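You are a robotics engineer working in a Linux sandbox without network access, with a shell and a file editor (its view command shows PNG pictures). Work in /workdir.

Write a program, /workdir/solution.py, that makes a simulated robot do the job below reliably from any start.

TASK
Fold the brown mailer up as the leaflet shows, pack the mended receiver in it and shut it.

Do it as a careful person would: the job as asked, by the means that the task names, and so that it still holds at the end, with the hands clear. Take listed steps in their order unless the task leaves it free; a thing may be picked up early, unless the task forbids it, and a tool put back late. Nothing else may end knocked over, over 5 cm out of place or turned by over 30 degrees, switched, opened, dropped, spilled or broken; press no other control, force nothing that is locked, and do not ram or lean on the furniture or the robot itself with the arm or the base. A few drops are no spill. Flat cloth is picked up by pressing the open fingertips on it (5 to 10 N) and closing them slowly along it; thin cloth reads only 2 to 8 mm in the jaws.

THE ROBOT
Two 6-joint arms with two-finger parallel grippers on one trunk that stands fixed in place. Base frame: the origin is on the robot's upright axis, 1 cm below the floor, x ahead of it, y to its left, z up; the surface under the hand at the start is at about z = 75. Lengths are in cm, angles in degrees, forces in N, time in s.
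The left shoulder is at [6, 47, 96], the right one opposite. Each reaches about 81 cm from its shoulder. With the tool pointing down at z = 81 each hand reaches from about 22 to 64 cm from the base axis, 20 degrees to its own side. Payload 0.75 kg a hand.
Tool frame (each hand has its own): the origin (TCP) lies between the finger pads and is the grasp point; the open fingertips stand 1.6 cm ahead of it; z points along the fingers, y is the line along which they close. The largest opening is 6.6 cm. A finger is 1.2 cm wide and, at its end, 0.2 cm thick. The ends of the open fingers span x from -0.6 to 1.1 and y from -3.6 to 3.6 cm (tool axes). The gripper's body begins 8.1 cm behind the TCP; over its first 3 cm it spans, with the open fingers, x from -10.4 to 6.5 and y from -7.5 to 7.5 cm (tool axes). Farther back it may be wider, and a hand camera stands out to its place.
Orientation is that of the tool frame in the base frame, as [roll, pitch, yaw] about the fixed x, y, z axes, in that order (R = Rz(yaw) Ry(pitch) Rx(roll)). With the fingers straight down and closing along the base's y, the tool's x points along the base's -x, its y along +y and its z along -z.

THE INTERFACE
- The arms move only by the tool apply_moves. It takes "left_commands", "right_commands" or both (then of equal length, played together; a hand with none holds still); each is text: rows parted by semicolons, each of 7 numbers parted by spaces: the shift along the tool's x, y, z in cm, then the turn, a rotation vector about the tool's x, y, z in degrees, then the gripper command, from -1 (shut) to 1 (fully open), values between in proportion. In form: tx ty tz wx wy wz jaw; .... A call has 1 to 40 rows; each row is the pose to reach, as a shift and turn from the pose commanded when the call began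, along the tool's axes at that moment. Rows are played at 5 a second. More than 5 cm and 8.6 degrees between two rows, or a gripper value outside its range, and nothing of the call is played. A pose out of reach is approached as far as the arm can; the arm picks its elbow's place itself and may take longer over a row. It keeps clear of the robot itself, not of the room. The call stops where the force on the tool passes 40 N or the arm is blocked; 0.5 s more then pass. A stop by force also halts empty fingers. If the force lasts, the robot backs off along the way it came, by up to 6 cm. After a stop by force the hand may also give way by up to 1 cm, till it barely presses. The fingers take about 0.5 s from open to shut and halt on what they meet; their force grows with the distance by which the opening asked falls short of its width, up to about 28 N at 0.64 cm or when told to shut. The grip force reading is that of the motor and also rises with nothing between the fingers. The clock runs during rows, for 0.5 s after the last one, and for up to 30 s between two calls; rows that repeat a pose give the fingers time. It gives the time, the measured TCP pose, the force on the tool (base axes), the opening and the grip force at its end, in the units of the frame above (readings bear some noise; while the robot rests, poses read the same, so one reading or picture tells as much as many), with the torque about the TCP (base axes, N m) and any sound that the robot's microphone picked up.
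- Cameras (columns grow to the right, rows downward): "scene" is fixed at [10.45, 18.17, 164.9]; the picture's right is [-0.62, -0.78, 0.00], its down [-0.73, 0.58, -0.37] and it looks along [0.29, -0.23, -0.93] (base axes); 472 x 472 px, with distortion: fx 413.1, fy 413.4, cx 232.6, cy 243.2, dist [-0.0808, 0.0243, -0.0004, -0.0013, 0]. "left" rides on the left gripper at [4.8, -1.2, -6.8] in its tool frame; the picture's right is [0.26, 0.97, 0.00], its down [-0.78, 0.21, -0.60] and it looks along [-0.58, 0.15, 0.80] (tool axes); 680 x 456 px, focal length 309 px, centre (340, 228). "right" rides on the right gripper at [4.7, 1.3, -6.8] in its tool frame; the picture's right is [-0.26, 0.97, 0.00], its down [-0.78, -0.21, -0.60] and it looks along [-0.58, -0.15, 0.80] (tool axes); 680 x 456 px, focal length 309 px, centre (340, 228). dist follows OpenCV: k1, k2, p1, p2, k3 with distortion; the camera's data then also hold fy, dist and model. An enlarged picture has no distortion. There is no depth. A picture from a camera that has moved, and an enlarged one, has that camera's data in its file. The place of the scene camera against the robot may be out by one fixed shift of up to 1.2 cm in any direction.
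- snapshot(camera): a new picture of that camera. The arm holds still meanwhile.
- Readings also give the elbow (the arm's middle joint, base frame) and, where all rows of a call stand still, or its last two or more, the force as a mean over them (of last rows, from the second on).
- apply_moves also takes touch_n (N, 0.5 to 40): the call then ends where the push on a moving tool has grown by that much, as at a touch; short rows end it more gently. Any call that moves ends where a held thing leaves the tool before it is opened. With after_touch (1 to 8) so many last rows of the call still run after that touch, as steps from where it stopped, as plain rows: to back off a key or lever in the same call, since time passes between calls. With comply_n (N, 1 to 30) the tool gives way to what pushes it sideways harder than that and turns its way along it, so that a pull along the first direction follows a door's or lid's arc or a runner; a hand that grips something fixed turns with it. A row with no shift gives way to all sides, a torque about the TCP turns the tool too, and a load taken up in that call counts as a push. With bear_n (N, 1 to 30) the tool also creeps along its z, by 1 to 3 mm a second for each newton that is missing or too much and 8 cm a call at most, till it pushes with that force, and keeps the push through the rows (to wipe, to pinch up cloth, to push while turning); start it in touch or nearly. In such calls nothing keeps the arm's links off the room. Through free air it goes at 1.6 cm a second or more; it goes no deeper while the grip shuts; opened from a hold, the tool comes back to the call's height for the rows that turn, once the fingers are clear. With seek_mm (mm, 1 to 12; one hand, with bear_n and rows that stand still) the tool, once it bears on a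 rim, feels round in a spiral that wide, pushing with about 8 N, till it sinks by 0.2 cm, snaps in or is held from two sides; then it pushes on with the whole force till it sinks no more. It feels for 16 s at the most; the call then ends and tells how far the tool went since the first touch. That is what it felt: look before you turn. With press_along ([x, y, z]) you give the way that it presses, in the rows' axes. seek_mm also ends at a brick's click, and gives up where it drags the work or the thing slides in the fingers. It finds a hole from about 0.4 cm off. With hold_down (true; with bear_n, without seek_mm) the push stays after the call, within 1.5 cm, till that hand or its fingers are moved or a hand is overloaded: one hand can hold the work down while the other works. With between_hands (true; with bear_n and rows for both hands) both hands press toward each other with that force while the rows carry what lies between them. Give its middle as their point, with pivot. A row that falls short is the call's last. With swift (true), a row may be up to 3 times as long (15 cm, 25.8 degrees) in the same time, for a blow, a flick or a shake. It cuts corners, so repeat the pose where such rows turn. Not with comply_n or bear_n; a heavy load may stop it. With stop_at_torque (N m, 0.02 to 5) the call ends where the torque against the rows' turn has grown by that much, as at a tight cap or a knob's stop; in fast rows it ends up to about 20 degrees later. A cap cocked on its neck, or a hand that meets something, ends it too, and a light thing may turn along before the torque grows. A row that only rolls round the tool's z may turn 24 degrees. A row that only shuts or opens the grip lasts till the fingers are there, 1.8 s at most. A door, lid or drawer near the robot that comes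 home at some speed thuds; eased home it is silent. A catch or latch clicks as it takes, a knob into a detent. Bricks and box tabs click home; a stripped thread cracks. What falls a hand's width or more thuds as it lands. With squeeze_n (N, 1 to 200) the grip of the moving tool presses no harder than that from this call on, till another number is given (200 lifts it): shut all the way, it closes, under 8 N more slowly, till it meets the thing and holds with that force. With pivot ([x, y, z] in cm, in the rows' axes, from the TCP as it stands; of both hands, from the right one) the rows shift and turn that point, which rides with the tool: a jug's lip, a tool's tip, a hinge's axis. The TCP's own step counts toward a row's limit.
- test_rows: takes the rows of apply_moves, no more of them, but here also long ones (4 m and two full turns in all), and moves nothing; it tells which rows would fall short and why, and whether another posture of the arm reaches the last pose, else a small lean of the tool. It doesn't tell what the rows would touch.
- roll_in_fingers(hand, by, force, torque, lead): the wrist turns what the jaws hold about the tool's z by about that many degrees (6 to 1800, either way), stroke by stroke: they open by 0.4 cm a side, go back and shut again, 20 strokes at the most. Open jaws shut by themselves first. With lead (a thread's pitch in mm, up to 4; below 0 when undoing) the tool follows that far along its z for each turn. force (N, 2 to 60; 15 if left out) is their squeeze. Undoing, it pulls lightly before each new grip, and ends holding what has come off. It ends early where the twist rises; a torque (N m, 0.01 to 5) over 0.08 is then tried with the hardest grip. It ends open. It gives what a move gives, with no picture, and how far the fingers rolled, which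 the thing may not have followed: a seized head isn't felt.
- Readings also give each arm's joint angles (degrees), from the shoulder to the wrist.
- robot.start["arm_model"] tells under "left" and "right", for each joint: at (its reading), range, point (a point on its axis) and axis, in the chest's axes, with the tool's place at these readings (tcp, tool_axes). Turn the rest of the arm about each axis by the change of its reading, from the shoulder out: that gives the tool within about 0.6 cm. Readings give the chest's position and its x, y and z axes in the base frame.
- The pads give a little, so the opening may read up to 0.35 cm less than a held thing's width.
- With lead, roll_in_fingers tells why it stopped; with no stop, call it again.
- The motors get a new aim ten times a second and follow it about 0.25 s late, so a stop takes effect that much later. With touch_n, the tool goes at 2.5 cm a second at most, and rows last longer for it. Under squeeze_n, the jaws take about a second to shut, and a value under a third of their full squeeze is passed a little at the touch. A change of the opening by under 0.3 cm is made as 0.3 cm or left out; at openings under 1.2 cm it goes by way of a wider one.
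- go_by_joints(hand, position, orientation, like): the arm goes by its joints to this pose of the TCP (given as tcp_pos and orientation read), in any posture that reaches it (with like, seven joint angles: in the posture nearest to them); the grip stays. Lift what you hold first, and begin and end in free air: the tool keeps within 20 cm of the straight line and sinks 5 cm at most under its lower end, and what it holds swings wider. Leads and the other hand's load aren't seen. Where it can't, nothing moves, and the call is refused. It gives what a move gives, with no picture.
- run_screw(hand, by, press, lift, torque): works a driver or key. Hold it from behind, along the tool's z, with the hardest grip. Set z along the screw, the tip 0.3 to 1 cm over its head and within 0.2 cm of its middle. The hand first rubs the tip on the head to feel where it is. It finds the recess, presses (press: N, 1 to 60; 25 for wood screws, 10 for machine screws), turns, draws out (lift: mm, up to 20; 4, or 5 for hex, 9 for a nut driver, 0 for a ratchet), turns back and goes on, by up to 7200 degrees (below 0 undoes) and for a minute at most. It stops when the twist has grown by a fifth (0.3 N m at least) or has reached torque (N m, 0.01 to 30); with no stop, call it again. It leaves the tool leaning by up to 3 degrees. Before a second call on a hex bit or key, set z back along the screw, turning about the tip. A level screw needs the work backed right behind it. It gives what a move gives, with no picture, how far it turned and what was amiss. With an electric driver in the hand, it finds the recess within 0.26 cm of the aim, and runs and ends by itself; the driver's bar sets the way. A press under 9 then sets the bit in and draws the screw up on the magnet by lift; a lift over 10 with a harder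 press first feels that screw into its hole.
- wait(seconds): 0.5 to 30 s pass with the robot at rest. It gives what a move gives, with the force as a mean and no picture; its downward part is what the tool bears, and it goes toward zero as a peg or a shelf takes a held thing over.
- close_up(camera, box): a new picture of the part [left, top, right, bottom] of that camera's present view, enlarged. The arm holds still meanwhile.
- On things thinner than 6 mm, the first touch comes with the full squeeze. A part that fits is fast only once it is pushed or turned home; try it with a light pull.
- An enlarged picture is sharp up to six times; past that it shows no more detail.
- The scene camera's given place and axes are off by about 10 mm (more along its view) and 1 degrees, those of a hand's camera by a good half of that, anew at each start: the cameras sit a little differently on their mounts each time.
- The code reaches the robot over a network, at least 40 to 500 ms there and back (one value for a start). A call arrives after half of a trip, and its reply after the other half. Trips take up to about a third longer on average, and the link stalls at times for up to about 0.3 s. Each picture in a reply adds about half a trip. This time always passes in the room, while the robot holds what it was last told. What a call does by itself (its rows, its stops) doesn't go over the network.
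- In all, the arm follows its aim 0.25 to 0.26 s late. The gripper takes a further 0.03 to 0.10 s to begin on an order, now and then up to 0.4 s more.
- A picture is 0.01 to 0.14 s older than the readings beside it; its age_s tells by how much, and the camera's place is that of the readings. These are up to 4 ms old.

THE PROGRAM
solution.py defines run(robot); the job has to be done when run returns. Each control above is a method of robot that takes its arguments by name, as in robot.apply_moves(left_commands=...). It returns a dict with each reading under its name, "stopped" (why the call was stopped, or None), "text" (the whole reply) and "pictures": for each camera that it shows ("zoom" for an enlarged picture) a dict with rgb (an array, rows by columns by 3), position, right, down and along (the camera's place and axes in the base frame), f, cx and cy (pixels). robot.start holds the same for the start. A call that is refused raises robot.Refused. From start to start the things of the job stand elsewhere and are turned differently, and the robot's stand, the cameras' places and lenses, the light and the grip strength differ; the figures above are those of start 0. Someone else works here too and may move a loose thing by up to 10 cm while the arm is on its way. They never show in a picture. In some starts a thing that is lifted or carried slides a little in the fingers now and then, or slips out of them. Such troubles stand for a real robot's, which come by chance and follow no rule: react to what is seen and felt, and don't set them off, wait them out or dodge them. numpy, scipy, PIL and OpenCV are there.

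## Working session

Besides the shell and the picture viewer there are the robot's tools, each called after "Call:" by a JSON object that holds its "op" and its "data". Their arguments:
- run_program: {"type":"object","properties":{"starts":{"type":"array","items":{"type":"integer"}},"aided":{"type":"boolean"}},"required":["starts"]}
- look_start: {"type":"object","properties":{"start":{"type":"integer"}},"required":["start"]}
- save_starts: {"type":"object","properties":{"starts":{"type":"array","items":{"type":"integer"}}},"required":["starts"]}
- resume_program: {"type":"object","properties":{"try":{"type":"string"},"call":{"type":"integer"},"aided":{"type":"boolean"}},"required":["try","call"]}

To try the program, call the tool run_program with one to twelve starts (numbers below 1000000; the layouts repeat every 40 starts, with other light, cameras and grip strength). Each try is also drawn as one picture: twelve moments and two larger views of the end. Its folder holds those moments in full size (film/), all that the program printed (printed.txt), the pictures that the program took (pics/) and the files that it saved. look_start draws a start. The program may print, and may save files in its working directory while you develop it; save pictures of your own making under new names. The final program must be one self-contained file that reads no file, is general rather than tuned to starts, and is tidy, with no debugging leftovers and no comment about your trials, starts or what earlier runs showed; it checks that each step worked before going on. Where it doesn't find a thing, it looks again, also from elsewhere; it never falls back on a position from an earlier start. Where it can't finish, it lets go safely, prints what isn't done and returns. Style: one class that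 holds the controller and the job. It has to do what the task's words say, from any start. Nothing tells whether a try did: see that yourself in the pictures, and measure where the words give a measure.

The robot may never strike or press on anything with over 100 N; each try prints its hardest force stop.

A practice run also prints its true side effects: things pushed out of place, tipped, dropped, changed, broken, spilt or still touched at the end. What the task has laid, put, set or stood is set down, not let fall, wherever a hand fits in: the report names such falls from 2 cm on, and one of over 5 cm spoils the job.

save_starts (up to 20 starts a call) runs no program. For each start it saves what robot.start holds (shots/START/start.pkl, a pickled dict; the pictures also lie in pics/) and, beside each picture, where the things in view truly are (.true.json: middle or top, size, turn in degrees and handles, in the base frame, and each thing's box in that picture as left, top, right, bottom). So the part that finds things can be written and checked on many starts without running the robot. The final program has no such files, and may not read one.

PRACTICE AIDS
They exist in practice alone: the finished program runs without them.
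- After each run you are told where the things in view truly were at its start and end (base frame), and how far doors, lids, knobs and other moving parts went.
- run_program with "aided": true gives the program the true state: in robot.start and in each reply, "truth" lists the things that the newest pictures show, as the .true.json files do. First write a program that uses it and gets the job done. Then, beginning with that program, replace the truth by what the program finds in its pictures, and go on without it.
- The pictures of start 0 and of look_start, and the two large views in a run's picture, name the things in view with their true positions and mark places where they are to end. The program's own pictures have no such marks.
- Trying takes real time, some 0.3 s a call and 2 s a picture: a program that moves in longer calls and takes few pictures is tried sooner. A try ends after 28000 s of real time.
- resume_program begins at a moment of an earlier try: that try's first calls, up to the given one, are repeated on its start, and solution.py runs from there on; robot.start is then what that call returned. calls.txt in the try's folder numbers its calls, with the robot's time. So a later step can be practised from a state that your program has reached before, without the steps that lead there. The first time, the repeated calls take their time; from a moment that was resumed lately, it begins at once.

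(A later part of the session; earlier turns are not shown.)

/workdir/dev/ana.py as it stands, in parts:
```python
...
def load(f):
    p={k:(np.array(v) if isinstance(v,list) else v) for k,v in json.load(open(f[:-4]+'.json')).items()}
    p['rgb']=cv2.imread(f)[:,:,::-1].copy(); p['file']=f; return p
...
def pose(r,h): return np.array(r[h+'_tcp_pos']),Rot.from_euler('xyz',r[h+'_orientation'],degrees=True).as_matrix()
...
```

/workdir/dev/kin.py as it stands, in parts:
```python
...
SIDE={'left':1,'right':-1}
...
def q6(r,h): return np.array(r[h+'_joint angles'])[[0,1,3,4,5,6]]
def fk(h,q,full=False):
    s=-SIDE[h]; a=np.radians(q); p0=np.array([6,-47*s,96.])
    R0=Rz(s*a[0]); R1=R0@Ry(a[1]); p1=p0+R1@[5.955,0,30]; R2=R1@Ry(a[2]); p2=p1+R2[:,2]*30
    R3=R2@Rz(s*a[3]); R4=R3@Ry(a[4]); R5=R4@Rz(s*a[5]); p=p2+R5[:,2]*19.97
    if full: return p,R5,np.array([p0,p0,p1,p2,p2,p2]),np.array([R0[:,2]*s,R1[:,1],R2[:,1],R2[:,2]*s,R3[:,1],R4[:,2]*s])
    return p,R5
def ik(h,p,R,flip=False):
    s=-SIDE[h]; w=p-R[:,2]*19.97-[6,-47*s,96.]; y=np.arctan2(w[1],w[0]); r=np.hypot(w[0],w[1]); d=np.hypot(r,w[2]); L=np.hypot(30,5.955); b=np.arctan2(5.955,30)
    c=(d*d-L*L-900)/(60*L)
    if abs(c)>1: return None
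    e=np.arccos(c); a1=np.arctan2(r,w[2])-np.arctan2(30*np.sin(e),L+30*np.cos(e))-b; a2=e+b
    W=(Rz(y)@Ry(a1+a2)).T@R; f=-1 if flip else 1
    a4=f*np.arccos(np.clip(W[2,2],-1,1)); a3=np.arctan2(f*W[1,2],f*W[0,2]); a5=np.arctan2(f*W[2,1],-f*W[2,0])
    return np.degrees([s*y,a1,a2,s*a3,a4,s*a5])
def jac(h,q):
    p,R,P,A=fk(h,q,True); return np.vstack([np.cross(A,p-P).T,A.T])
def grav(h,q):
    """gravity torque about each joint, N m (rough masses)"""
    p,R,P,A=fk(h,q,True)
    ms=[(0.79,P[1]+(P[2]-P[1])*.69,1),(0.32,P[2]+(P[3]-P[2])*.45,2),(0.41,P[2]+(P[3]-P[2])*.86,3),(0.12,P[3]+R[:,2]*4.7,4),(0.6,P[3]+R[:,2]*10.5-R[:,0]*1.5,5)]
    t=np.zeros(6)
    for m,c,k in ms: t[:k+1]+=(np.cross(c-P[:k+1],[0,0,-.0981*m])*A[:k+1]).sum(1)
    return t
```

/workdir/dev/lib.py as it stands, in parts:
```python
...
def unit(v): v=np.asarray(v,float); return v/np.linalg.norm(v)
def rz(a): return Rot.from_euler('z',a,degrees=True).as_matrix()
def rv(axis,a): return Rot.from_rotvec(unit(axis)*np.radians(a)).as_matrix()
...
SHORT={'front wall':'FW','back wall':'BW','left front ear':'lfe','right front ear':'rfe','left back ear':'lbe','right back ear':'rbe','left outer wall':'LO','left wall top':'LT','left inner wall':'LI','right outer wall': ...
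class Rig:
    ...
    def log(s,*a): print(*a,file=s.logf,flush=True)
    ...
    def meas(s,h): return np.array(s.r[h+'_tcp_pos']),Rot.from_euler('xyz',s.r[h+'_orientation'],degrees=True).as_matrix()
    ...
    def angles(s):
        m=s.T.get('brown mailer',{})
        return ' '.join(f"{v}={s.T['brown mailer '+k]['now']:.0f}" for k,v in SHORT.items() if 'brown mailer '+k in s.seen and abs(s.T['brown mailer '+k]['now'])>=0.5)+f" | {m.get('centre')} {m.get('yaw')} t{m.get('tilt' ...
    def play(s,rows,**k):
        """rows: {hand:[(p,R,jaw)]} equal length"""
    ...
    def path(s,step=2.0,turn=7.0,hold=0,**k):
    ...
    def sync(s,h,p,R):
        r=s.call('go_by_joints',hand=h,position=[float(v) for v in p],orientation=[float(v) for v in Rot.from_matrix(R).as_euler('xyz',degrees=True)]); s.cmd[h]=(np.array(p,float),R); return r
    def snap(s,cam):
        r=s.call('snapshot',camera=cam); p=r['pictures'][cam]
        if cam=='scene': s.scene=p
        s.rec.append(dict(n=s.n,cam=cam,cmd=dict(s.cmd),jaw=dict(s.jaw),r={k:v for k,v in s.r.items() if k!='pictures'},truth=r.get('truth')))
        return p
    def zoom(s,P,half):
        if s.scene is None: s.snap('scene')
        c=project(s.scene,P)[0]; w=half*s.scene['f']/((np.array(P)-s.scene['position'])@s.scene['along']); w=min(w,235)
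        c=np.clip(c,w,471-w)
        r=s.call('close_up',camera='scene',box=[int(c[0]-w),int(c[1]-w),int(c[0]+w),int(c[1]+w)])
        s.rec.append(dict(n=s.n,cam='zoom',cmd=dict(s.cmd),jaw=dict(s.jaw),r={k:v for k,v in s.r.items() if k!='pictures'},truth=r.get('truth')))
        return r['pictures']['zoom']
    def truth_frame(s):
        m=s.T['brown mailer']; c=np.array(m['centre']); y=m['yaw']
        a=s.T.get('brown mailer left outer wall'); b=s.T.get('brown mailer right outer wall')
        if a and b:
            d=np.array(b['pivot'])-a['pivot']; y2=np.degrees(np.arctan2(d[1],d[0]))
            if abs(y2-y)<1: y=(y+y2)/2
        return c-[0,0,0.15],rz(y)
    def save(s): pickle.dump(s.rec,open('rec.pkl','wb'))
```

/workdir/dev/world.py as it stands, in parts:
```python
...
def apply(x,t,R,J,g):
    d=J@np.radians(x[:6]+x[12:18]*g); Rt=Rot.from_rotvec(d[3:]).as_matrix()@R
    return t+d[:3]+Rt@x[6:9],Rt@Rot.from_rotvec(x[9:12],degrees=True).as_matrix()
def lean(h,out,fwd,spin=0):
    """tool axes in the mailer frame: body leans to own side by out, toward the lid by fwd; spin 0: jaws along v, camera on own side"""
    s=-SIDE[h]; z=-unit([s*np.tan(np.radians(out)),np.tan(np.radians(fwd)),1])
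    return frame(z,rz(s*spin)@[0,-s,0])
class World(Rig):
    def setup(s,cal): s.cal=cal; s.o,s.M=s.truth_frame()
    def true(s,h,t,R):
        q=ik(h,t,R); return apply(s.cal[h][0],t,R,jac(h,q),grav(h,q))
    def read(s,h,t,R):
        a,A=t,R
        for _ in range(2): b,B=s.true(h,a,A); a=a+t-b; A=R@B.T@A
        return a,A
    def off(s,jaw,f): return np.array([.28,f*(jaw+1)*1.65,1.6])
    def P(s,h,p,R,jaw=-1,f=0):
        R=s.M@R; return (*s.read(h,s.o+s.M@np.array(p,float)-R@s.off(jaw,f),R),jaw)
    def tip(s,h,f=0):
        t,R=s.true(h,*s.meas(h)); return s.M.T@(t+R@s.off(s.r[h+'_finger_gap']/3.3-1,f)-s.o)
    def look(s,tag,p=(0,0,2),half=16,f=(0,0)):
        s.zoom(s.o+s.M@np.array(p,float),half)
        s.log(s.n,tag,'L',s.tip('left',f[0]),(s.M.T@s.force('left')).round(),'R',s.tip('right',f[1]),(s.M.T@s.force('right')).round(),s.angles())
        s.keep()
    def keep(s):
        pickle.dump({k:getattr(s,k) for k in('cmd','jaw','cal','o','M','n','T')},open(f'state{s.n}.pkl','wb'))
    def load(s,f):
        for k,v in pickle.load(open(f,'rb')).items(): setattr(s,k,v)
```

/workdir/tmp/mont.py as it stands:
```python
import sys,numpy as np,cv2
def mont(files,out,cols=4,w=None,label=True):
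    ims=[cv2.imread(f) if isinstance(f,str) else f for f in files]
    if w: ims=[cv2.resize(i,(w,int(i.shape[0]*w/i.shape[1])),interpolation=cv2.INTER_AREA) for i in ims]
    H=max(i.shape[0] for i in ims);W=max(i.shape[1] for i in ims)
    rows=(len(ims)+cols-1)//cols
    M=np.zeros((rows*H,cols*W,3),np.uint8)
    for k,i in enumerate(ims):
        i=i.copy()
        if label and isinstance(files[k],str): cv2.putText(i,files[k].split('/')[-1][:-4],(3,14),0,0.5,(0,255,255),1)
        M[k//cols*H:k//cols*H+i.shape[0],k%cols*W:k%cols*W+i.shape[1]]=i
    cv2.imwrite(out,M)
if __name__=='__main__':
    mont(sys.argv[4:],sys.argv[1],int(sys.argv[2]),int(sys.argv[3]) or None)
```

```bash
cd /workdir && R=$(ls -d runs/* | sort -V | tail -1); grep -v -E "^(left_|right_|chest)" $R/log.txt | cut -c1-200; cat > tmp/a9.py <<'E'
import sys; sys.path.insert(0,'/workdir/dev')
from ana import *
from kin import *
np.set_printoptions(precision=2,suppress=True,linewidth=200,floatmode='fixed')
rec=[r for r in pickle.load(open(sys.argv[1]+'/rec.pkl','rb')) if 'cam' not in r]
for h in H:
    last=None;D=[]
    for r in rec:
        qc=ik(h,*r['cmd'][h]); q=q6(r['r'],h)
        if last is not None and abs(qc-last).max()>.01:
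            D.append((qc,(q+ik(h,*pose(r['r'],h)))/2,grav(h,q),qc-last))
        last=qc
    QC,Q,G,DQ=map(np.array,zip(*D))
    for j in range(6):
        def sim(x):
            q=Q[0,j];o=[]
            for qc,g in zip(QC[:,j],G[:,j]):
                c=qc+x[0]+x[2]*(g-G[:,j].mean());w=x[1]+x[3]*(abs(g)-abs(G[:,j]).mean()); q=np.clip(q,c-w,c+w);o.append(q)
            return np.r_[np.array(o)-Q[:,j],x[2:]*.1]
        x=least_squares(sim,[0,.3,0,0]).x; print(h,j,x,'gmean',G[:,j].mean().round(2),'res',sim(x).std().round(2),'raw',(QC-Q)[:,j].std().round(2))
    if h=='right':
        for i in range(16): print(DQ[i],(QC-Q)[i])
E
python3 tmp/a9.py $R
```

```text
clock: 5.1
20 0 0 76 25.546875 (row 2: the arm would meet the robot's body; short by 0.9 cm and 0.0 degree
20 -20 0 76 28.28125 (row 2: the arm would meet the robot's body; short by 1.7 cm and 0.0 degree
20 -40 0 76 29.84375 (row 2: the arm would meet the robot's body; short by 5.5 cm and 0.0 degree
20 -20 0 80 25.546875 (row 2: the arm would meet the robot's body; short by 1.4 cm and 0.0 degree
20 0 90 76 23.59375 (row 2: the arm would meet the robot's body; short by 0.5 cm and 0.0 degree
20 -20 90 76 26.71875 (row 2: the arm would meet the robot's body; short by 2.0 cm and 0.0 degree
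20 -35 90 76 27.890625 (row 2: the arm would meet the robot's body; short by 4.6 cm and 0.0 degree
45 -20 0 76 30.625 (row 2: joint 6 at its end (1 is at the shoulder); short by 1.1 cm and 1.0 
20 15 0 76 22.8125 (row 2: the arm would meet the robot's body; short by 3.7 cm and 0.0 degreeTraceback (most recent call last):
  File "/workdir/tmp/a9.py", line 20, in <module>
    x=least_squares(sim,[0,.3,0,0]).x; print(h,j,x,'gmean',G[:,j].mean().round(2),'res',sim(x).std().round(2),'raw',(QC-Q)[:,j].std().round(2))
      ^^^^^^^^^^^^^
NameError: name 'least_squares' is not defined
```

```bash
cd /workdir && sed -i 's/^from kin import \*/from world import */' tmp/a9.py && python3 tmp/a9.py runs/007_start21
```

```text
left 0 [0.01 0.15 0.00 0.00] gmean 0.0 res 0.1 raw 0.17
left 1 [1.21 0.90 0.19 0.08] gmean 7.69 res 0.15 raw 0.78
left 2 [0.43 0.53 0.19 0.08] gmean 3.17 res 0.2 raw 0.55
left 3 [-0.21  0.17 -1.03 -0.52] gmean -0.29 res 0.13 raw 0.22
left 4 [ 0.01  0.27 -0.65  0.46] gmean 0.02 res 0.13 raw 0.28
left 5 [ 0.02  0.22 -2.21 -1.14] gmean 0.02 res 0.16 raw 0.27
right 0 [-0.03  0.15  0.00  0.00] gmean 0.0 res 0.11 raw 0.18
right 1 [1.21 0.90 0.18 0.07] gmean 7.41 res 0.18 raw 0.81
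right 2 [0.33 0.61 0.02 0.23] gmean 3.14 res 0.27 raw 0.62
right 3 [-0.26  0.17  0.19 -0.25] gmean -0.3 res 0.19 raw 0.26
right 4 [0.05 0.20 0.62 0.98] gmean 0.03 res 0.19 raw 0.26
right 5 [ 0.04  0.17 -3.76 -0.31] gmean 0.02 res 0.25 raw 0.31
[ 19.95  40.66 -32.69  25.05 -13.96  11.84] [ 0.00 -0.12 -1.12  0.58 -0.03  0.09]
[-0.17 -0.06  0.24  0.12 -0.02 -0.32] [-0.19 -0.30 -0.59  0.63 -0.03 -0.28]
[ 0.08  1.18 -1.68 -0.33  0.30  0.56] [-0.10 -0.53 -0.83  0.26  0.24  0.30]
[ 0.49 -0.20 -0.20 -0.27 -0.02  0.78] [ 0.21 -0.79 -0.57  0.27  0.22  0.30]
[-0.33 -0.94  1.82  0.58 -0.40 -1.12] [-0.12 -1.75  0.25  0.49  0.04 -0.10]
[ 0.27 -0.20  0.36  0.11 -0.27  0.05] [ 0.13 -1.94  0.33  0.61 -0.11 -0.11]
[-0.22  0.42 -0.45 -0.02  0.16 -0.15] [-0.09 -1.52 -0.12  0.59  0.10 -0.26]
[ 0.05 -2.33  3.73  0.97 -0.97 -1.38] [-0.04 -1.86 -0.31  0.40  0.07  0.13]
[-0.79  4.64 -3.92  0.49  0.00 -1.34] [-0.26 -0.22 -1.16  0.41  0.29 -0.05]
[ 0.94 -2.30 -0.60 -1.98  1.38  3.65] [ 0.11 -2.04 -0.97  0.30  0.38  0.15]
[-2.88  4.87 -6.38 -0.93  2.84 -0.84] [ 0.04 -0.24 -0.72  0.37 -0.26 -0.22]
[ 2.51 -5.22  7.25  1.27 -2.96  0.04] [-0.01 -2.28  0.44  0.64 -0.49 -0.24]
[-2.88 -2.89 -0.99 -2.32  4.49  1.36] [ 0.02 -2.27 -0.45  0.40 -0.19 -0.09]
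[ 2.65  2.85  2.49  3.31 -5.34 -3.00] [ 0.20 -0.59  0.78  0.85 -0.68 -0.73]
[ 0.14 -1.33  0.16 -0.80  0.70  1.29] [ 0.25 -1.95  0.77  0.60 -0.34 -0.52]
[  8.76  -2.96   7.31   3.95 -14.73 -24.78] [ 0.01 -2.10  0.12  0.50 -0.36 -0.60]
```

```bash
cd /workdir && python3 - <<'E'
s=open('dev/world.py').read()
s=s[:s.index('class World')]+'''
TIP=np.array([.28,0,1.6])
SAG=np.array([0,.16,.12,.7,.7,0]); W0=np.array([.15,.3,.25,.17,.2,.17]); W1=np.array([0,.08,.09,0,0,0])
class World(Rig):
    """poses are fingertip poses in the mailer frame"""
    def setup(s,cal,o=None,M=None):
        s.cal=cal; s.o,s.M=s.truth_frame() if o is None else (o,M); s.des={}; s.sg={}; s.qd={}
        for h in H:
            s.sync(h,[38,30*SIDE[h],95],rz(-90)@lean(h,20,0)); s.des[h]=s.now(h); s.sg[h]=np.zeros(6); s.qd[h]=q6(s.r,h)
    def true(s,h,t,R):
        q=ik(h,t,R)
        if q is None: raise RuntimeError(f'{h} cannot reach {t}')
        return apply(s.cal[h][0],t,R,jac(h,q),grav(h,q))
    def read(s,h,t,R):
        a,A=t,R
        for _ in range(2): b,B=s.true(h,a,A); a=a+t-b; A=R@B.T@A
        return a,A
    def now(s,h):
        t,R=s.true(h,*s.meas(h)); return s.M.T@(t+R@TIP-s.o),s.M.T@R
    def tip(s,h,f=0):
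        p,R=s.now(h); return p+R[:,1]*f*s.r[h+'_finger_gap']/2
    def go(s,step=1.5,turn=6.,hold=1,**k):
        ways={h:k.pop(h) for h in H if h in k}
        ways={h:[w] if isinstance(w,tuple) else w for h,w in ways.items()}
        rows={h:[] for h in ways}; cur={h:(*s.des[h],s.jaw[h]) for h in ways}
        for i in range(max(len(w) for w in ways.values())):
            tg={}; n=1
            for h,w in ways.items():
                t=list(w[min(i,len(w)-1)])+[None]*3
                p,R,j=(cur[h][j] if t[j] is None else np.asarray(t[j],float) for j in range(3))
                if t[3]: p=p-R[:,1]*t[3]*(j+1)*1.65
                tg[h]=(p,R,j)
                n=max(n,int(np.ceil(np.linalg.norm(p-cur[h][0])/step-1e-6)),int(np.ceil(np.degrees(Rot.from_matrix(cur[h][1].T@R).magnitude())/turn-1e-6)))
            for h in ways:
                w=Rot.from_matrix(cur[h][1].T@tg[h][1]).as_rotvec()
                for j in range(1,n+1):
                    f=j/n; rows[h].append((cur[h][0]*(1-f)+tg[h][0]*f,cur[h][1]@Rot.from_rotvec(w*f).as_matrix(),float(np.clip(cur[h][2]*(1-f)+tg[h][2]*f,-1,1))))
            cur=tg
        out={}
        for h in rows:
            out[h]=[]
            for p,R,j in rows[h]+[rows[h][-1]]*hold:
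                Rw=s.M@R; q=ik(h,*s.read(h,s.o+s.M@p-Rw@TIP,Rw)); g=grav(h,q)
                if q[4]<8: s.log('  near straight wrist',h,p,q)
                s.sg[h]=np.clip(s.sg[h]+(q-s.qd[h])/.05,-1,1); s.qd[h]=q
                out[h].append((*fk(h,q-SAG*g+s.sg[h]*(W0+W1*abs(g))),j))
            s.des[h]=cur[h][:2]
        return s.play(out,**k)
    def look(s,tag,p=(0,0,2),half=16,f=(0,0),cam=None):
        if cam: s.snap(cam)
        else: s.zoom(s.o+s.M@np.array(p,float),half)
        s.log(s.n,tag,*[f"{h[0].upper()}{s.tip(h,f[i]).round(1)} e{(s.now(h)[0]-s.des[h][0]).round(1)}" for i,h in enumerate(H)],s.angles())
        s.rec[-1]['view']=dict(tag=tag,hands={h:(*s.now(h),s.r[h+'_finger_gap']) for h in H},T=dict(s.T),o=s.o,M=s.M)
        s.keep(); s.save()
    def keep(s):
        pickle.dump({k:getattr(s,k) for k in('cmd','jaw','cal','o','M','n','T','des','sg','qd','r')},open(f'state{s.n}.pkl','wb'))
    def load(s,f):
        for k,v in pickle.load(open(f,'rb')).items(): setattr(s,k,v)
def resume(robot,f):
    d=pickle.load(open('/workdir/runs/'+f+'.pkl','rb'))
    if 'left_tcp_pos' not in robot.start: robot.start={**d['r'],**robot.start}
    g=World(robot); g.load('/workdir/runs/'+f+'.pkl'); return g
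'''
open('dev/world.py','w').write(s)
E
cat > dev/box.py <<'E'
import numpy as np
from lib import rv,rz
from scipy.spatial import ConvexHull
def sym(h): return h+[(-u,v) for u,v in h[::-1] if u!=0]
def mir(h): return h+[(u,-v) for u,v in h[::-1]]
EAR=[(7.99,5.45),(12.25,5.45),(12.68,5.9),(12.68,8.65),(10.2,10.1),(7.99,10.25)]
WING=[(7.21,10.65),(7.9,10.8),(8.6,11.15),(9.25,11.65),(10.15,12.65),(11.0,13.95),(11.57,15.0),(11.57,18.25),(7.21,19.85)]
PAN={'base':(None,None,None,sym([(8.32,-5.15),(8.32,5.15)])),
 'FW':('base',(0,-5.15),(-1,0),sym([(0,-9.35),(.55,-9.5),(.95,-9.9),(1.12,-10.45),(8,-10.45),(8,-5.15)])),
 'BW':('base',(0,5.15),(1,0),sym([(8,5.15),(8,10.46)])),
 'LID':('BW',(0,10.46),(1,0),sym([(7.25,10.46),(7.25,20.4)])),
 'tk':('LID',(0,20.4),(1,0),sym([(6.75,20.4),(6.75,22.95),(6.58,23.8),(6.1,24.5),(5.39,24.98),(4.5,25.15)]))}
for s,l,L in ((1,'r','R'),(-1,'l','L')):
    m=lambda P:[(s*u,v) for u,v in P][::s]
    PAN[l+'fe']=('FW',(7.99*s,0),(0,-s),m([(u,-v) for u,v in EAR[::-1]])); PAN[l+'be']=('BW',(7.99*s,0),(0,-s),m(EAR)); PAN[l+'w']=('LID',(7.21*s,0),(0,-s),m(WING))
    PAN[L+'O']=('base',(8.32*s,0),(0,-s),m(mir([(8.32,-5.15),(8.85,-5.32),(13.63,-5.32)])))
    PAN[L+'T']=(L+'O',(13.63*s,0),(0,-s),m(mir([(13.63,-4.9),(14.31,-4.87)])))
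    PAN[L+'I']=(L+'T',(14.31*s,0),(0,-s),m(mir([(14.31,-4.87),(19.33,-4.57),(19.33,-1.15),(19.63,-.8)])))
def frames(ang):
    F={'base':(np.eye(3),np.zeros(3))}
    for n,(par,pv,ax,_) in PAN.items():
        if par:
            R=rv([*ax,0],ang.get(n,0)); c=np.array([*pv,.15]); A,t=F[par]; F[n]=(A@R,t+A@(c-R@c))
    return F
def polys(ang,z=.15):
    return {n:np.column_stack([PAN[n][3],np.full(len(PAN[n][3]),z)])@R.T+t for n,(R,t) in frames(ang).items()}
def bx(x,y,z): return np.array([(a,b,c) for a in x for b in y for c in z],float)
def hand_parts(h,gap):
    """convex parts in tool axes, origin at the fingertips"""
    f=np.vstack([bx((-.2,.78),(0,.21),(1.6,)),bx((-2.0,1.85),(.46,2.3),(-3.6,)),bx((-2.65,2.7),(.6,2.6),(-5,)),bx((-2,2),(.65,2.6),(-7.6,))])+[0,gap/2,0]
    cy=-1.4 if h=='left' else 1.4
    P=[f,f*[1,-1,1],bx((-3.2,2),(-7.5,7.5),(-8.1,-10.8)),bx((4.2,6.5),(cy-1.1,cy+1.1),(-7,-9.4)),bx((-11,-5.5),(-2.4,2.4),(-10.5,-15)),bx((-3,3),(-3,3),(-10.8,-22))]
    return [p-[.28,0,1.6] for p in P]
E
cat > dev/draw.py <<'E'
import sys; sys.path.insert(0,'/workdir/dev')
from ana import *
from box import *
def render(ang,hands,eye,at=(0,0,5),half=14,S=300,pose=(np.eye(3),np.zeros(3)),tag='',nparts=4):
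    d=-unit(eye); r=unit(np.cross(d,[0,1e-3,1])); u=np.cross(r,d); B=np.array([r,-u,d]); k=S/2/half
    im=np.full((S,S,3),150,np.float32); Z=np.full((S,S),1e9); X,Y=np.meshgrid(np.arange(S),np.arange(S))
    def face(P,col,edge=False):
        q=(P-at)@B.T; q[:,:2]=q[:,:2]*k+S/2
        nn=sum(np.cross(a,b) for a,b in zip(P-P[0],np.roll(P,-1,0)-P[0])); nn=unit(nn)
        n=sum(np.cross(a,b) for a,b in zip(q-q[0],np.roll(q,-1,0)-q[0]))
        m=np.zeros((S,S),np.uint8); pts=[(q[:,:2]*16).astype(np.int32)]; cv2.fillPoly(m,pts,1,8,4)
        if edge: cv2.polylines(m,pts,True,2,1,8,4)
        yy,xx=np.nonzero(m)
        z=np.clip(q[0,2]-(n[0]*(xx-q[0,0])+n[1]*(yy-q[0,1]))/(n[2]+1e-9),q[:,2].min(),q[:,2].max()); e=m[yy,xx]==2; z=z-e*.1
        w=z<Z[yy,xx]; Z[yy[w],xx[w]]=z[w]; im[yy[w],xx[w]]=np.array(col)*(.6+.4*abs(nn@unit([.3,.5,.8])))*np.where(e[w],.3,1)[:,None]
    for n,P in polys(ang).items(): face(P@pose[0].T+pose[1],(90,220,160) if n[-1]=='e' and n!='base' else (110,170,225) if n[-1] not in 'Iwk' else (150,150,255),True)
    for h,(p,R,gap) in hands.items():
        for part in hand_parts(h,gap)[:nparts]:
            Q=part@R.T+p
            for t in ConvexHull(Q).simplices: face(Q[t],(130,70,60) if h=='left' else (60,60,120))
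    im=im.astype(np.uint8); cv2.putText(im,tag,(3,14),0,.45,(0,0,0)); return im
def view(v,eye,**k):
    T=v['T']; ang={b:T['brown mailer '+a]['now'] for a,b in SHORT.items() if 'brown mailer '+a in T}; m=T['brown mailer']
    return render(ang,v['hands'],eye,pose=(v['M'].T@rz(m['yaw']),v['M'].T@(np.array(m['centre'])-[0,0,.15]-v['o'])),tag=v['tag'],**k)
if __name__=='__main__':
    run=sorted(glob.glob('/workdir/runs/*'),key=lambda s:int(s.split('/')[-1].split('_')[0]))[-1] if sys.argv[1]=='-' else sys.argv[1]
    V=[r['view'] for r in pickle.load(open(run+'/rec.pkl','rb')) if 'view' in r]
    V=eval('V['+sys.argv[2]+']'); eyes=[eval(a) for a in sys.argv[3:]]
    mont([view(v,e) for v in V for e in eyes],'/workdir/tmp/b.png',6)
E
cat > solution.py <<'E'
import sys; sys.path.insert(0,'/workdir/dev')
from world import *
def run(robot):
    g=World(robot); g.setup(pickle.load(open('/workdir/dev/cal21.pkl','rb')),np.array([37.2,6.4,74.12]),rz(-94.8))
    A=lean('left',30,0); B=lean('right',15,-12)
    g.go(left=((-6,0.8,6),A,.6),right=((6,-11.3,6),B,1,1))
    g.go(left=((-6,0.8,1),),right=((6,-11.3,1),B,1,1),step=1); g.look('above',f=(0,1),cam='left')
    g.go(left=((-6,0.8,-.5),),right=((6,-11.3,0),B,1,1),step=.4); g.look('down',f=(0,1),cam='right')
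    for v,z in ((-10.6,0),(-10.1,0),(-9.9,.5),(-9.6,1.2),(-8.5,2.5),(-7,3.3),(-9.5,3.3),(-5.3,3.5),(-9,3.5),(-3,3),(-8.5,3)):
        g.go(right=((6,v,z),B,1,1),step=.3); g.look(f'v{v} {z}',f=(0,1),cam='right')
E
```

```text
(no output)
```

Call:
{"op": "run_program", "data": {"starts": [21], "aided": true}}

```text
start 21: the program ran to its end; ended at 44 s after 29 calls; force stops 0; side effects: post box is still touched; picture: runs/008_start21/film.png
truly, at the start (base frame, cm): brown mailer middle [37.2, 6.4, 74.3], turned -95.0 degrees; mended receiver middle [53.9, -18.9, 75.3], turned -1.0 degrees; brown mailer inside top [37.6, 6.4, 74.4], turned -95.0 degrees; brown mailer left front ear middle [30.4, 17.2, 74.3], turned to -0.0 degrees (shut 90.0, open 0.0); brown mailer left outer wall middle [38.1, 17.4, 74.3], turned to -0.0 degrees (shut 90.0, open 0.0); brown mailer front wall middle [29.4, 7.1, 74.3], turned to 0.0 degrees (shut 90.0, open 0.0); brown mailer left wall top middle [38.4, 20.3, 74.3], turned to -0.0 degrees (shut 90.0, open 0.0); brown mailer left inner wall middle [38.6, 23.2, 74.3], turned to -0.0 degrees (shut 90.0, open 0.0); brown mailer left back ear middle [45.7, 15.9, 74.3], turned to 0.0 degrees (shut 90.0, open 0.0); brown mailer back wall middle [45.0, 5.7, 74.3], turned to -0.0 degrees (shut 90.0, open 0.0); brown mailer right front ear middle [28.7, -3.1, 74.3], turned to -0.0 degrees (shut 90.0, open 0.0); brown mailer right outer wall middle [36.3, -4.6, 74.3], turned to -0.0 degrees (shut 90.0, open 0.0); brown mailer right inner wall middle [35.8, -10.4, 74.3], turned to -0.0 degrees (shut 90.0, open 0.0); brown mailer right wall top middle [36.0, -7.5, 74.3], turned to -0.0 degrees (shut 90.0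, open 0.0); brown mailer left lid wing middle [53.4, 14.2, 74.3], turned to 0.0 degrees (shut 90.0, open 0.0); brown mailer right back ear middle [44.0, -4.4, 74.3], turned to 0.0 degrees (shut 90.0, open 0.0)
truly, at the end (base frame, cm): brown mailer middle [37.6, 6.0, 74.3], turned -94.0 degrees; mended receiver middle [53.9, -18.9, 75.3], turned -1.0 degrees; brown mailer inside top [38.0, 6.0, 74.4], turned -94.0 degrees; brown mailer left outer wall middle [38.3, 17.0, 74.3], turned to 0.0 degrees (shut 90.0, open 0.0); brown mailer right front ear middle [29.2, -3.6, 74.3], turned to 0.0 degrees (shut 90.0, open 0.0); brown mailer left wall top middle [38.6, 20.0, 74.3], turned to -0.0 degrees (shut 90.0, open 0.0); brown mailer left back ear middle [45.9, 15.7, 74.3], turned to 0.0 degrees (shut 90.0, open 0.0); brown mailer front wall middle [29.8, 6.6, 74.3], turned to 0.0 degrees (shut 90.0, open 0.0); brown mailer right outer wall middle [36.8, -5.0, 74.3], turned to 0.0 degrees (shut 90.0, open 0.0); brown mailer left front ear middle [30.7, 16.8, 74.3], turned to 0.0 degrees (shut 90.0, open 0.0); brown mailer back wall middle [45.4, 5.5, 74.3], turned to 0.0 degrees (shut 90.0, open 0.0); brown mailer left inner wall middle [38.8, 22.9, 74.3], turned to -0.0 degrees (shut 90.0, open 0.0); brown mailer right wall top middle [36.6, -7.9, 74.3], turned to 0.0 degrees (shut 90.0, open 0.0); brown mailer right inner wall middle [36.4, -10.8, 74.3], turned to 0.0 degrees (shut 90.0, open 0.0); brown mailer left lid wing middle [53.7, 14.0, 74.3], turned to 0.0 degrees (shut 90.0, open 0.0); brown mailer right back ear middle [44.5, -4.7, 74.3], turned to 0.0 degrees (shut 90.0, open 0.0)
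truly, parts that move: brown mailer left front ear turns from 90 (shut) to 0 (open) degrees: -0 at the start, -0 to -0 on the way, 0 at the end; brown mailer left outer wall turns from 90 (shut) to 0 (open) degrees: -0 at the start, -0 to -0 on the way, 0 at the end; brown mailer front wall turns from 90 (shut) to 0 (open) degrees: 0 at the start, 0 to 0 on the way, 0 at the end; brown mailer left wall top turns from 90 (shut) to 0 (open) degrees: -0 at the start, -0 to -0 on the way, -0 at the end; brown mailer left inner wall turns from 90 (shut) to 0 (open) degrees: -0 at the start, -0 to -0 on the way, -0 at the end; brown mailer left back ear turns from 90 (shut) to 0 (open) degrees: 0 at the start, 0 to 0 on the way, 0 at the end; brown mailer back wall turns from 90 (shut) to 0 (open) degrees: -0 at the start, -0 to -0 on the way, 0 at the end; brown mailer right front ear turns from 90 (shut) to 0 (open) degrees: -0 at the start, -0 to -0 on the way, 0 at the end
```

```bash
cd /workdir && ./show 5 340
```

```text
runs/008_start21
5 above L[-6.   0.8  1. ] e[ 0.  0. -0.] R[  5.9 -11.4   1. ] e[-0.1 -0.1 -0. ]  | [37.2, 6.4, 74.3] -95.0 t0
7 down L[-5.6  1.1  0.5] e[0.4 0.3 1. ] R[  6.  -11.4   0.1] e[-0.  -0.1  0.1]  | [37.4, 6.1, 74.3] -94.0 t0
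9 v-10.6 0 L[-5.6  1.1  0.5] e[0.4 0.3 1. ] R[  5.9 -11.3   0.1] e[-0.2 -0.7  0.1]  | [37.5, 6.1, 74.3] -94.0 t0
11 v-10.1 0 L[-5.6  1.1  0.5] e[0.4 0.3 1. ] R[  5.8 -11.1   0.1] e[-0.3 -1.   0.1]  | [37.5, 6.1, 74.3] -94.0 t0
13 v-9.9 0.5 L[-5.6  1.1  0.5] e[0.4 0.3 1. ] R[ 6.  -9.8  0.6] e[-0.   0.   0.1]  | [37.5, 6.0, 74.3] -94.0 t0
15 v-9.6 1.2 L[-5.6  1.1  0.5] e[0.4 0.3 1. ] R[ 5.9 -9.6  1.3] e[-0.1 -0.   0.1]  | [37.5, 6.0, 74.3] -94.0 t0
17 v-8.5 2.5 L[-5.6  1.1  0.5] e[0.4 0.3 1. ] R[ 5.9 -8.4  2.7] e[-0.1  0.1  0.2]  | [37.5, 6.0, 74.3] -94.0 t0
19 v-7 3.3 L[-5.6  1.1  0.5] e[0.4 0.3 1. ] R[ 5.8 -6.9  3.6] e[-0.2  0.1  0.3]  | [37.5, 6.0, 74.3] -94.0 t0
21 v-9.5 3.3 L[-5.6  1.2  0.5] e[0.4 0.4 1. ] R[ 6.  -9.4  3.3] e[ 0.   0.1 -0. ]  | [37.5, 6.0, 74.3] -94.0 t0
23 v-5.3 3.5 L[-5.6  1.2  0.5] e[0.4 0.4 1. ] R[ 5.9 -5.3  3.5] e[-0.1 -0.  -0. ]  | [37.6, 6.0, 74.3] -94.0 t0
25 v-9 3.5 L[-5.6  1.2  0.5] e[0.4 0.4 1. ] R[ 6.1 -8.9  3.5] e[0.1 0.1 0. ]  | [37.6, 6.0, 74.3] -94.0 t0
27 v-3 3 L[-5.6  1.2  0.5] e[0.4 0.4 1. ] R[ 5.9 -3.1  3. ] e[-0.1 -0.1  0. ]  | [37.6, 6.0, 74.3] -94.0 t0
29 v-8.5 3 L[-5.6  1.2  0.5] e[0.4 0.4 1. ] R[ 6.1 -8.5  3. ] e[0.1 0.  0.1]  | [37.6, 6.0, 74.3] -94.0 t0
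```

View /workdir/tmp/a.png

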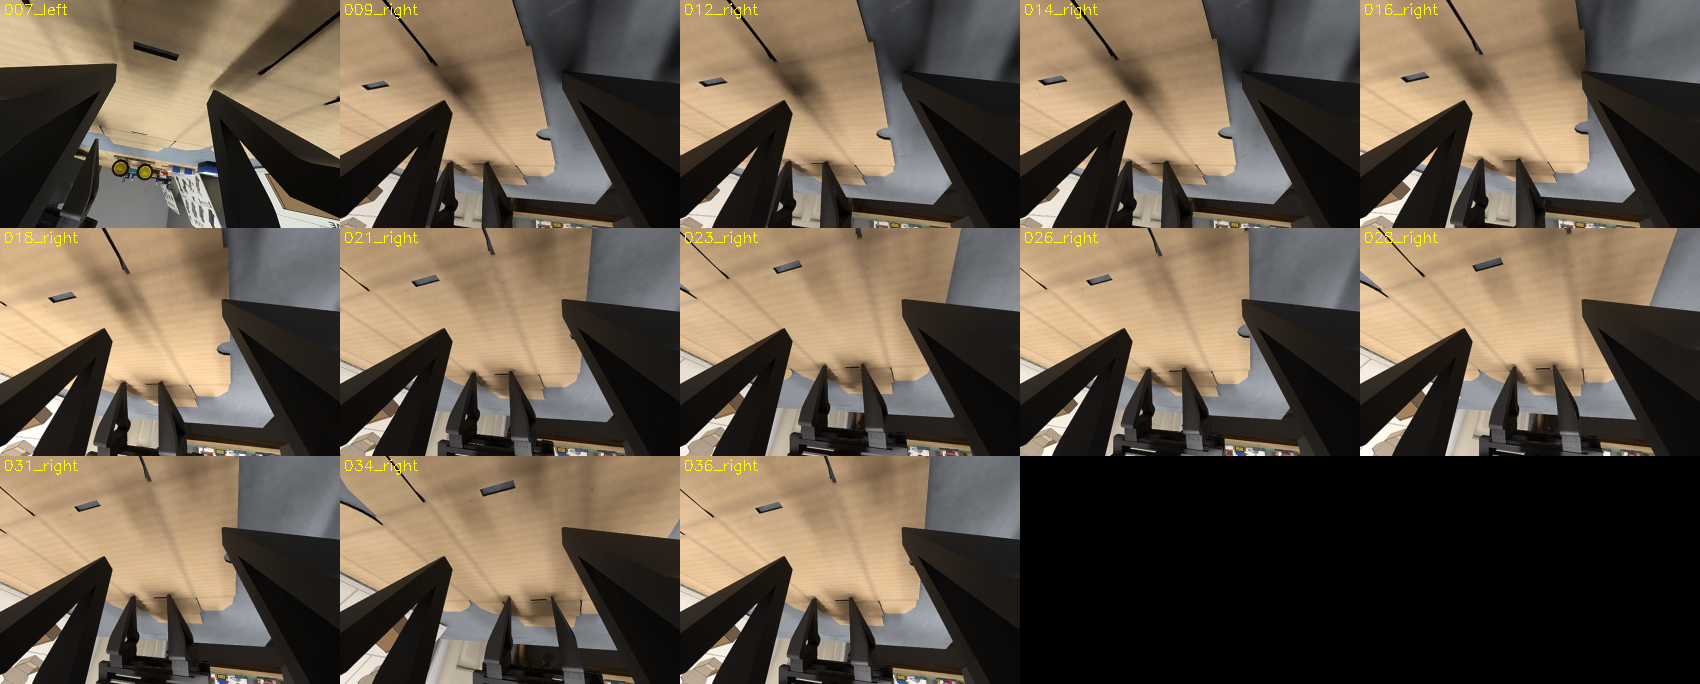

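```bash
cd /workdir && cat > tmp/a10.py <<'E'
import sys; sys.path.insert(0,'/workdir/dev')
from ana import *
from world import *
rec=[r for run in ('runs/007_start21','runs/008_start21') for r in pickle.load(open(run+'/rec.pkl','rb')) if 'cam' not in r]
for h in H:
    last=None;D=[]
    for r in rec:
        qc=ik(h,*r['cmd'][h]); q=q6(r['r'],h)
        if last is not None and abs(qc-last).max()>.01:
            q=(q+ik(h,*pose(r['r'],h)))/2
            D.append((qc-q,grav(h,q),jac(h,q)*np.r_[[.01]*3,[1]*3][:,None],np.r_[r['r'].get(h+'_mean force',r['r'][h+'_contact_force']),r['r'][h+'_torque']]))
        last=qc
    E,G,J,F=map(np.array,zip(*D))
    tau=np.einsum('nij,ni->nj',J,F)
    for j in range(6):
        A=np.column_stack([tau[:,j],G[:,j]]); x=np.linalg.lstsq(A,E[:,j],rcond=None)[0]; print(h,j,x,(A@x-E[:,j]).std().round(2),E[:,j].std().round(2),tau[:,j].std().round(2))
    for lam in (0,.01,.03,.1):
      for wt in (1,.1,.03):
        Wt=np.diag([1,1,1,wt,wt,wt])
        Pm=np.array([Wt@np.linalg.solve(Wt@j@j.T@Wt+lam**2*np.eye(6),Wt@j) for j in J])
        A=np.concatenate([Pm*E[:,None,:],Pm[:,:,1:3]*G[:,None,1:3]],2)[:,:3].reshape(-1,8); x=np.linalg.lstsq(A,F[:,:3].ravel(),rcond=None)[0]
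        print(lam,wt,x,(A@x-F[:,:3].ravel()).std().round(2))
E
python3 tmp/a10.py
```

```text
left 0 [-0.  0.] 0.18 0.18 0.88
left 1 [-0.28 -0.14] 0.75 0.81 1.12
left 2 [-0.23 -0.13] 0.22 0.55 2.19
left 3 [ 0.39 -0.73] 0.23 0.24 0.23
left 4 [0.06 1.56] 0.25 0.28 1.56
left 5 [2.08 2.17] 0.25 0.27 0.04
0 1 [-0.5  -1.81 -1.27  0.18 -0.47 -0.1  -0.22 -0.16] 1.91
0 0.1 [-0.5  -1.81 -1.27  0.18 -0.47 -0.1  -0.22 -0.16] 1.91
0 0.03 [-0.5  -1.81 -1.27  0.18 -0.47 -0.1  -0.22 -0.16] 1.91
0.01 1 [-0.49 -1.82 -1.29  0.19 -0.48 -0.1  -0.22 -0.16] 1.91
0.01 0.1 [-0.46 -1.85 -1.34  0.2  -0.57 -0.11 -0.23 -0.16] 1.89
0.01 0.03 [-0.11 -1.96 -1.85  0.39 -1.62 -0.15 -0.24 -0.22] 1.85
0.03 1 [-0.46 -1.89 -1.38  0.21 -0.56 -0.12 -0.23 -0.17] 1.88
0.03 0.1 [-0.17 -1.99 -1.84  0.36 -1.45 -0.16 -0.24 -0.22] 1.85
0.03 0.03 [-0.3  -1.79 -3.92 -0.69 -2.01  0.22 -0.21 -0.52] 2.2
0.1 1 [-0.21 -2.32 -2.45  0.42 -1.22 -0.28 -0.29 -0.31] 1.9
0.1 0.1 [-0.37 -2.04 -4.72 -0.72 -2.29  0.43 -0.24 -0.63] 2.24
0.1 0.03 [-0.64 -1.89 -5.46 -1.77 -1.01  7.48 -0.23 -0.78] 2.5
right 0 [-0.06  0.  ] 0.24 0.24 0.8
right 1 [-0.51 -0.11] 0.65 0.82 1.04
right 2 [-0.25 -0.1 ] 0.3 0.6 2.05
right 3 [ 0.42 -1.  ] 0.23 0.27 0.27
right 4 [ 0.06 -0.58] 0.24 0.25 1.35
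right 5 [2.41 0.5 ] 0.3 0.31 0.04
0 1 [-0.71 -1.91 -1.18 -0.49 -0.1   0.2  -0.23 -0.03] 1.94
0 0.1 [-0.71 -1.91 -1.18 -0.49 -0.1   0.2  -0.23 -0.03] 1.94
0 0.03 [-0.71 -1.91 -1.18 -0.49 -0.1   0.2  -0.23 -0.03] 1.94
0.01 1 [-0.71 -1.91 -1.19 -0.49 -0.1   0.2  -0.23 -0.03] 1.94
0.01 0.1 [-0.71 -1.92 -1.23 -0.56 -0.13  0.2  -0.23 -0.03] 1.93
0.01 0.03 [-0.68 -1.95 -1.56 -1.03 -0.56  0.1  -0.23 -0.06] 1.96
0.03 1 [-0.71 -1.95 -1.26 -0.52 -0.12  0.19 -0.23 -0.03] 1.93
0.03 0.1 [-0.7  -1.98 -1.55 -0.99 -0.47  0.13 -0.23 -0.05] 1.96
0.03 0.03 [-0.67 -1.86 -2.86 -1.05 -2.22 -0.03 -0.21 -0.24] 2.16
0.1 1 [-0.77 -2.28 -1.98 -0.75 -0.32  0.09 -0.27 -0.08] 1.98
0.1 0.1 [-0.71 -2.11 -3.47 -1.   -2.62  0.2  -0.25 -0.31] 2.18
0.1 0.03 [-0.84 -1.98 -4.06 -1.51 -1.62  6.67 -0.23 -0.41] 2.37
```

```bash
cd /workdir && python3 - <<'E'
s=open('tmp/a10.py').read()
s=s[:s.index('    tau=')]+'''
    for wt in (1,.3,.1,0):
        Wt=np.diag([1,1,1,wt,wt,wt])
        Pm=np.array([np.linalg.pinv(Wt@j[:3].T)@Wt for j in J])
        A=np.concatenate([Pm*E[:,None,:],Pm[:,:,1:3]*G[:,None,1:3]],2).reshape(-1,8); x=np.linalg.lstsq(A,F[:,:3].ravel(),rcond=None)[0]
        print(wt,x,(A@x-F[:,:3].ravel()).std().round(2))
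    tau=np.einsum('nij,ni->nj',J[:,:3],F[:,:3])
    for i in list(range(-15,-8)) if h=='right' else (-3,-2,-1): print(E[i]+SAG*G[i],tau[i],F[i])
'''
open('tmp/a10.py','w').write(s)
E
python3 tmp/a10.py
```

```text
1 [-0.35 -1.65 -4.68 -2.35 -0.68 -0.   -0.2  -0.67] 2.58
0.3 [ -0.32  -1.28  -3.02   0.6  -10.78  -0.    -0.14  -0.4 ] 2.41
0.1 [ -0.31  -1.25  -2.85  31.58 -97.65  -0.    -0.14  -0.37] 2.4
0 [-0.37 -1.36 -2.43  0.    0.    0.   -0.16 -0.32] 2.46
[ 0.21  0.98 -0.83 -0.06 -0.17  0.11] [ 0.25 -0.36  1.55 -0.23  0.92 -0.  ] [-4.5   3.9   2.6   0.05  0.18 -0.13]
[ 0.14  0.72 -0.41 -0.02 -0.24 -0.02] [-0.01 -0.33  1.64 -0.29  0.79  0.  ] [-4.2   4.4   3.2  -0.02  0.17 -0.15]
[ 0.27  1.85 -0.39 -0.73 -0.75  0.24] [-0.45 -6.76 -0.62  0.17  1.37 -0.  ] [-6.2   7.8  18.5   0.1   0.43 -0.26]
1 [-0.74 -1.73 -3.42 -2.06 -1.08 -0.   -0.19 -0.33] 2.42
0.3 [ -0.68  -1.53  -2.23  -9.91 -10.56  -0.    -0.16  -0.17] 2.36
0.1 [ -0.68  -1.51  -2.12 -79.35 -92.83  -0.    -0.15  -0.15] 2.36
0 [-0.66 -1.57 -1.83  0.    0.    0.   -0.16 -0.09] 2.39
[-0.09 -0.45 -0.74 -0.33  0.04 -0.01] [ 0.1   1.8   1.26 -0.22 -0.11 -0.  ] [ 0.5   0.6  -5.2   0.08 -0.1  -0.1 ]
[ 0.05  0.79 -0.45 -0.14  0.12  0.28] [-0.26  0.84  3.19  0.08  1.82 -0.  ] [-3.8  -9.1   1.    0.16 -0.02  0.  ]
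[ 0.1   0.88  0.52 -0.31 -0.03  0.53] [-0.09 -1.93 -1.67 -0.1  -0.56 -0.  ] [ 1.1   1.9   2.9  -0.11  0.09 -0.08]
[ 0.12  1.1   0.22 -0.43 -0.09  0.7 ] [ 0.56 -3.41 -1.19  0.04  0.   -0.  ] [-2.   -1.7   7.4  -0.21  0.28  0.04]
[-0.9   1.2  -0.77  0.03  0.2   0.28] [ 0.94 -1.36  2.85  0.29  1.96 -0.  ] [ -7.2  -10.9    7.4   -0.05   0.23   0.09]
[-1.26  1.24 -0.88 -0.02  0.28 -0.06] [ 1.19 -1.06  2.33  0.32  1.57 -0.  ] [-6.6  -8.5   5.9  -0.12  0.17  0.07]
[-0.08 -0.87 -0.43 -0.11  0.14  0.21] [0.57 2.89 1.48 0.19 0.21 0.  ] [-0.8   0.8  -5.6   0.14 -0.06  0.03]
```

```bash
cd /workdir && python3 - <<'E'
s=open('dev/world.py').read()
a=s.index('    def go(s'); b=s.index('    def look(s')
s=s[:a]+'''    def go(s,step=1.5,turn=6.,hold=1,**k):
        """waypoint: dict(p,R,j,f,F,n)"""
        ways={h:k.pop(h) for h in H if h in k}
        ways={h:[w] if isinstance(w,dict) else w for h,w in ways.items()}
        rows={h:[] for h in ways}; cur={h:(*s.des[h],s.jaw[h],s.F[h]) for h in ways}
        for i in range(max(len(w) for w in ways.values())):
            tg={}; n=1
            for h,w in ways.items():
                t=w[min(i,len(w)-1)]
                p,R,j,F=(cur[h][j] if t.get(c) is None else np.asarray(t[c],float) for j,c in enumerate('pRjF'))
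                if t.get('f'): p=p-R[:,1]*t['f']*(j+1)*1.65
                tg[h]=(p,R,j,F*np.ones(3))
                n=max(n,t.get('n') or 1,int(np.ceil(np.linalg.norm(p-cur[h][0])/step-1e-6)),int(np.ceil(np.degrees(Rot.from_matrix(cur[h][1].T@R).magnitude())/turn-1e-6)),int(np.ceil(np.linalg.norm(F-cur[h][3])/3)))
            for h in ways:
                w=Rot.from_matrix(cur[h][1].T@tg[h][1]).as_rotvec()
                for j in range(1,n+1):
                    f=j/n; m=lambda i:cur[h][i]*(1-f)+tg[h][i]*f
                    rows[h].append((m(0),cur[h][1]@Rot.from_rotvec(w*f).as_matrix(),float(np.clip(m(2),-1,1)),m(3)))
            cur=tg
        out={}
        for h in rows:
            out[h]=[]; warned=False
            for p,R,j,F in rows[h]+[rows[h][-1]]*hold:
                Rw=s.M@R; q=ik(h,*s.read(h,s.o+s.M@p-Rw@TIP,Rw)); g=grav(h,q); Fw=s.M@F/100
                if (q[4]<8 or abs(q[5])>170) and not warned: s.log('  wrist',h,p,q); warned=True
                s.sg[h]=np.clip(s.sg[h]+(q-s.qd[h])/.05,-1,1); s.qd[h]=q
                out[h].append((*fk(h,q-SAG*g+s.sg[h]*(W0+W1*abs(g))+COMP*(jac(h,q).T@np.r_[Fw,np.cross(Rw@TIP,Fw)])),j))
            s.des[h]=cur[h][:2]; s.F[h]=cur[h][3]
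        return s.play(out,**k)
    def load_est(s,h):
        """force the tip exerts, from the joints' deflection"""
        q=ik(h,*s.meas(h)); g=grav(h,q); e=ik(h,*s.cmd[h])+SAG*g-q; J=jac(h,q); w=W0+W1*abs(g)
        A=COMP[:,None]*(J[:3].T+np.cross(J[3:].T,s.meas(h)[1]@TIP))/100
        return s.M.T@np.linalg.lstsq(A/w[:,None],e/w-s.sg[h],rcond=None)[0]
'''+s[b:]
s=s.replace("class World(Rig):","COMP=np.degrees(1/np.array([43,265,227,78,37,10.4]))\ndef W(p=None,R=None,j=None,f=0,F=None,n=None): return dict(p=p,R=R,j=j,f=f,F=F,n=n)\nclass World(Rig):")
s=s.replace("s.des={};","s.des={}; s.F={h:np.zeros(3) for h in H};").replace("'qd','r')","'qd','r','F')")
s=s.replace(""".round(1)}" for i,h""",""".round(1)} F{s.load_est(h).round(1)}".replace('  ',' ').replace('[ ','[') for i,h""")
open('dev/world.py','w').write(s)
E
cat > solution.py <<'E'
import sys; sys.path.insert(0,'/workdir/dev')
from world import *
def run(robot):
    g=World(robot); g.setup(pickle.load(open('/workdir/dev/cal21.pkl','rb')),np.array([37.2,6.4,74.12]),rz(-94.8))
    A=lean('left',30,0); B=lean('right',15,-12)
    g.go(left=W((-6,0.8,6),A,.6),right=W((6,-11.,6),B,1,1))
    g.go(left=W((-6,0.8,.55)),right=W((6,-11.,1),B,1,1),step=1)
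    g.go(left=W(F=(0,0,-10)),right=W((6,-11.,0.2),B,1,1),step=.4); g.look('down',f=(0,1),cam='right')
    for v,z,F in ((-10.45,.2,0),(-10.45,.2,3),(-10.45,.5,3),(-10.35,1.2,2),(-10,2,1),(-8.5,2.8,0),(-7,3.3,0),(-9.5,3.3,0),(-5.3,3.5,0),(-9,3.5,0),(-3,3,0),(-8.5,3,0)):
        g.go(right=W((6,v,z),B,1,1,(0,F,0)),step=.3); g.look(f'v{v} {z}',f=(0,1),cam='right')
E
```

```text
(no output)
```

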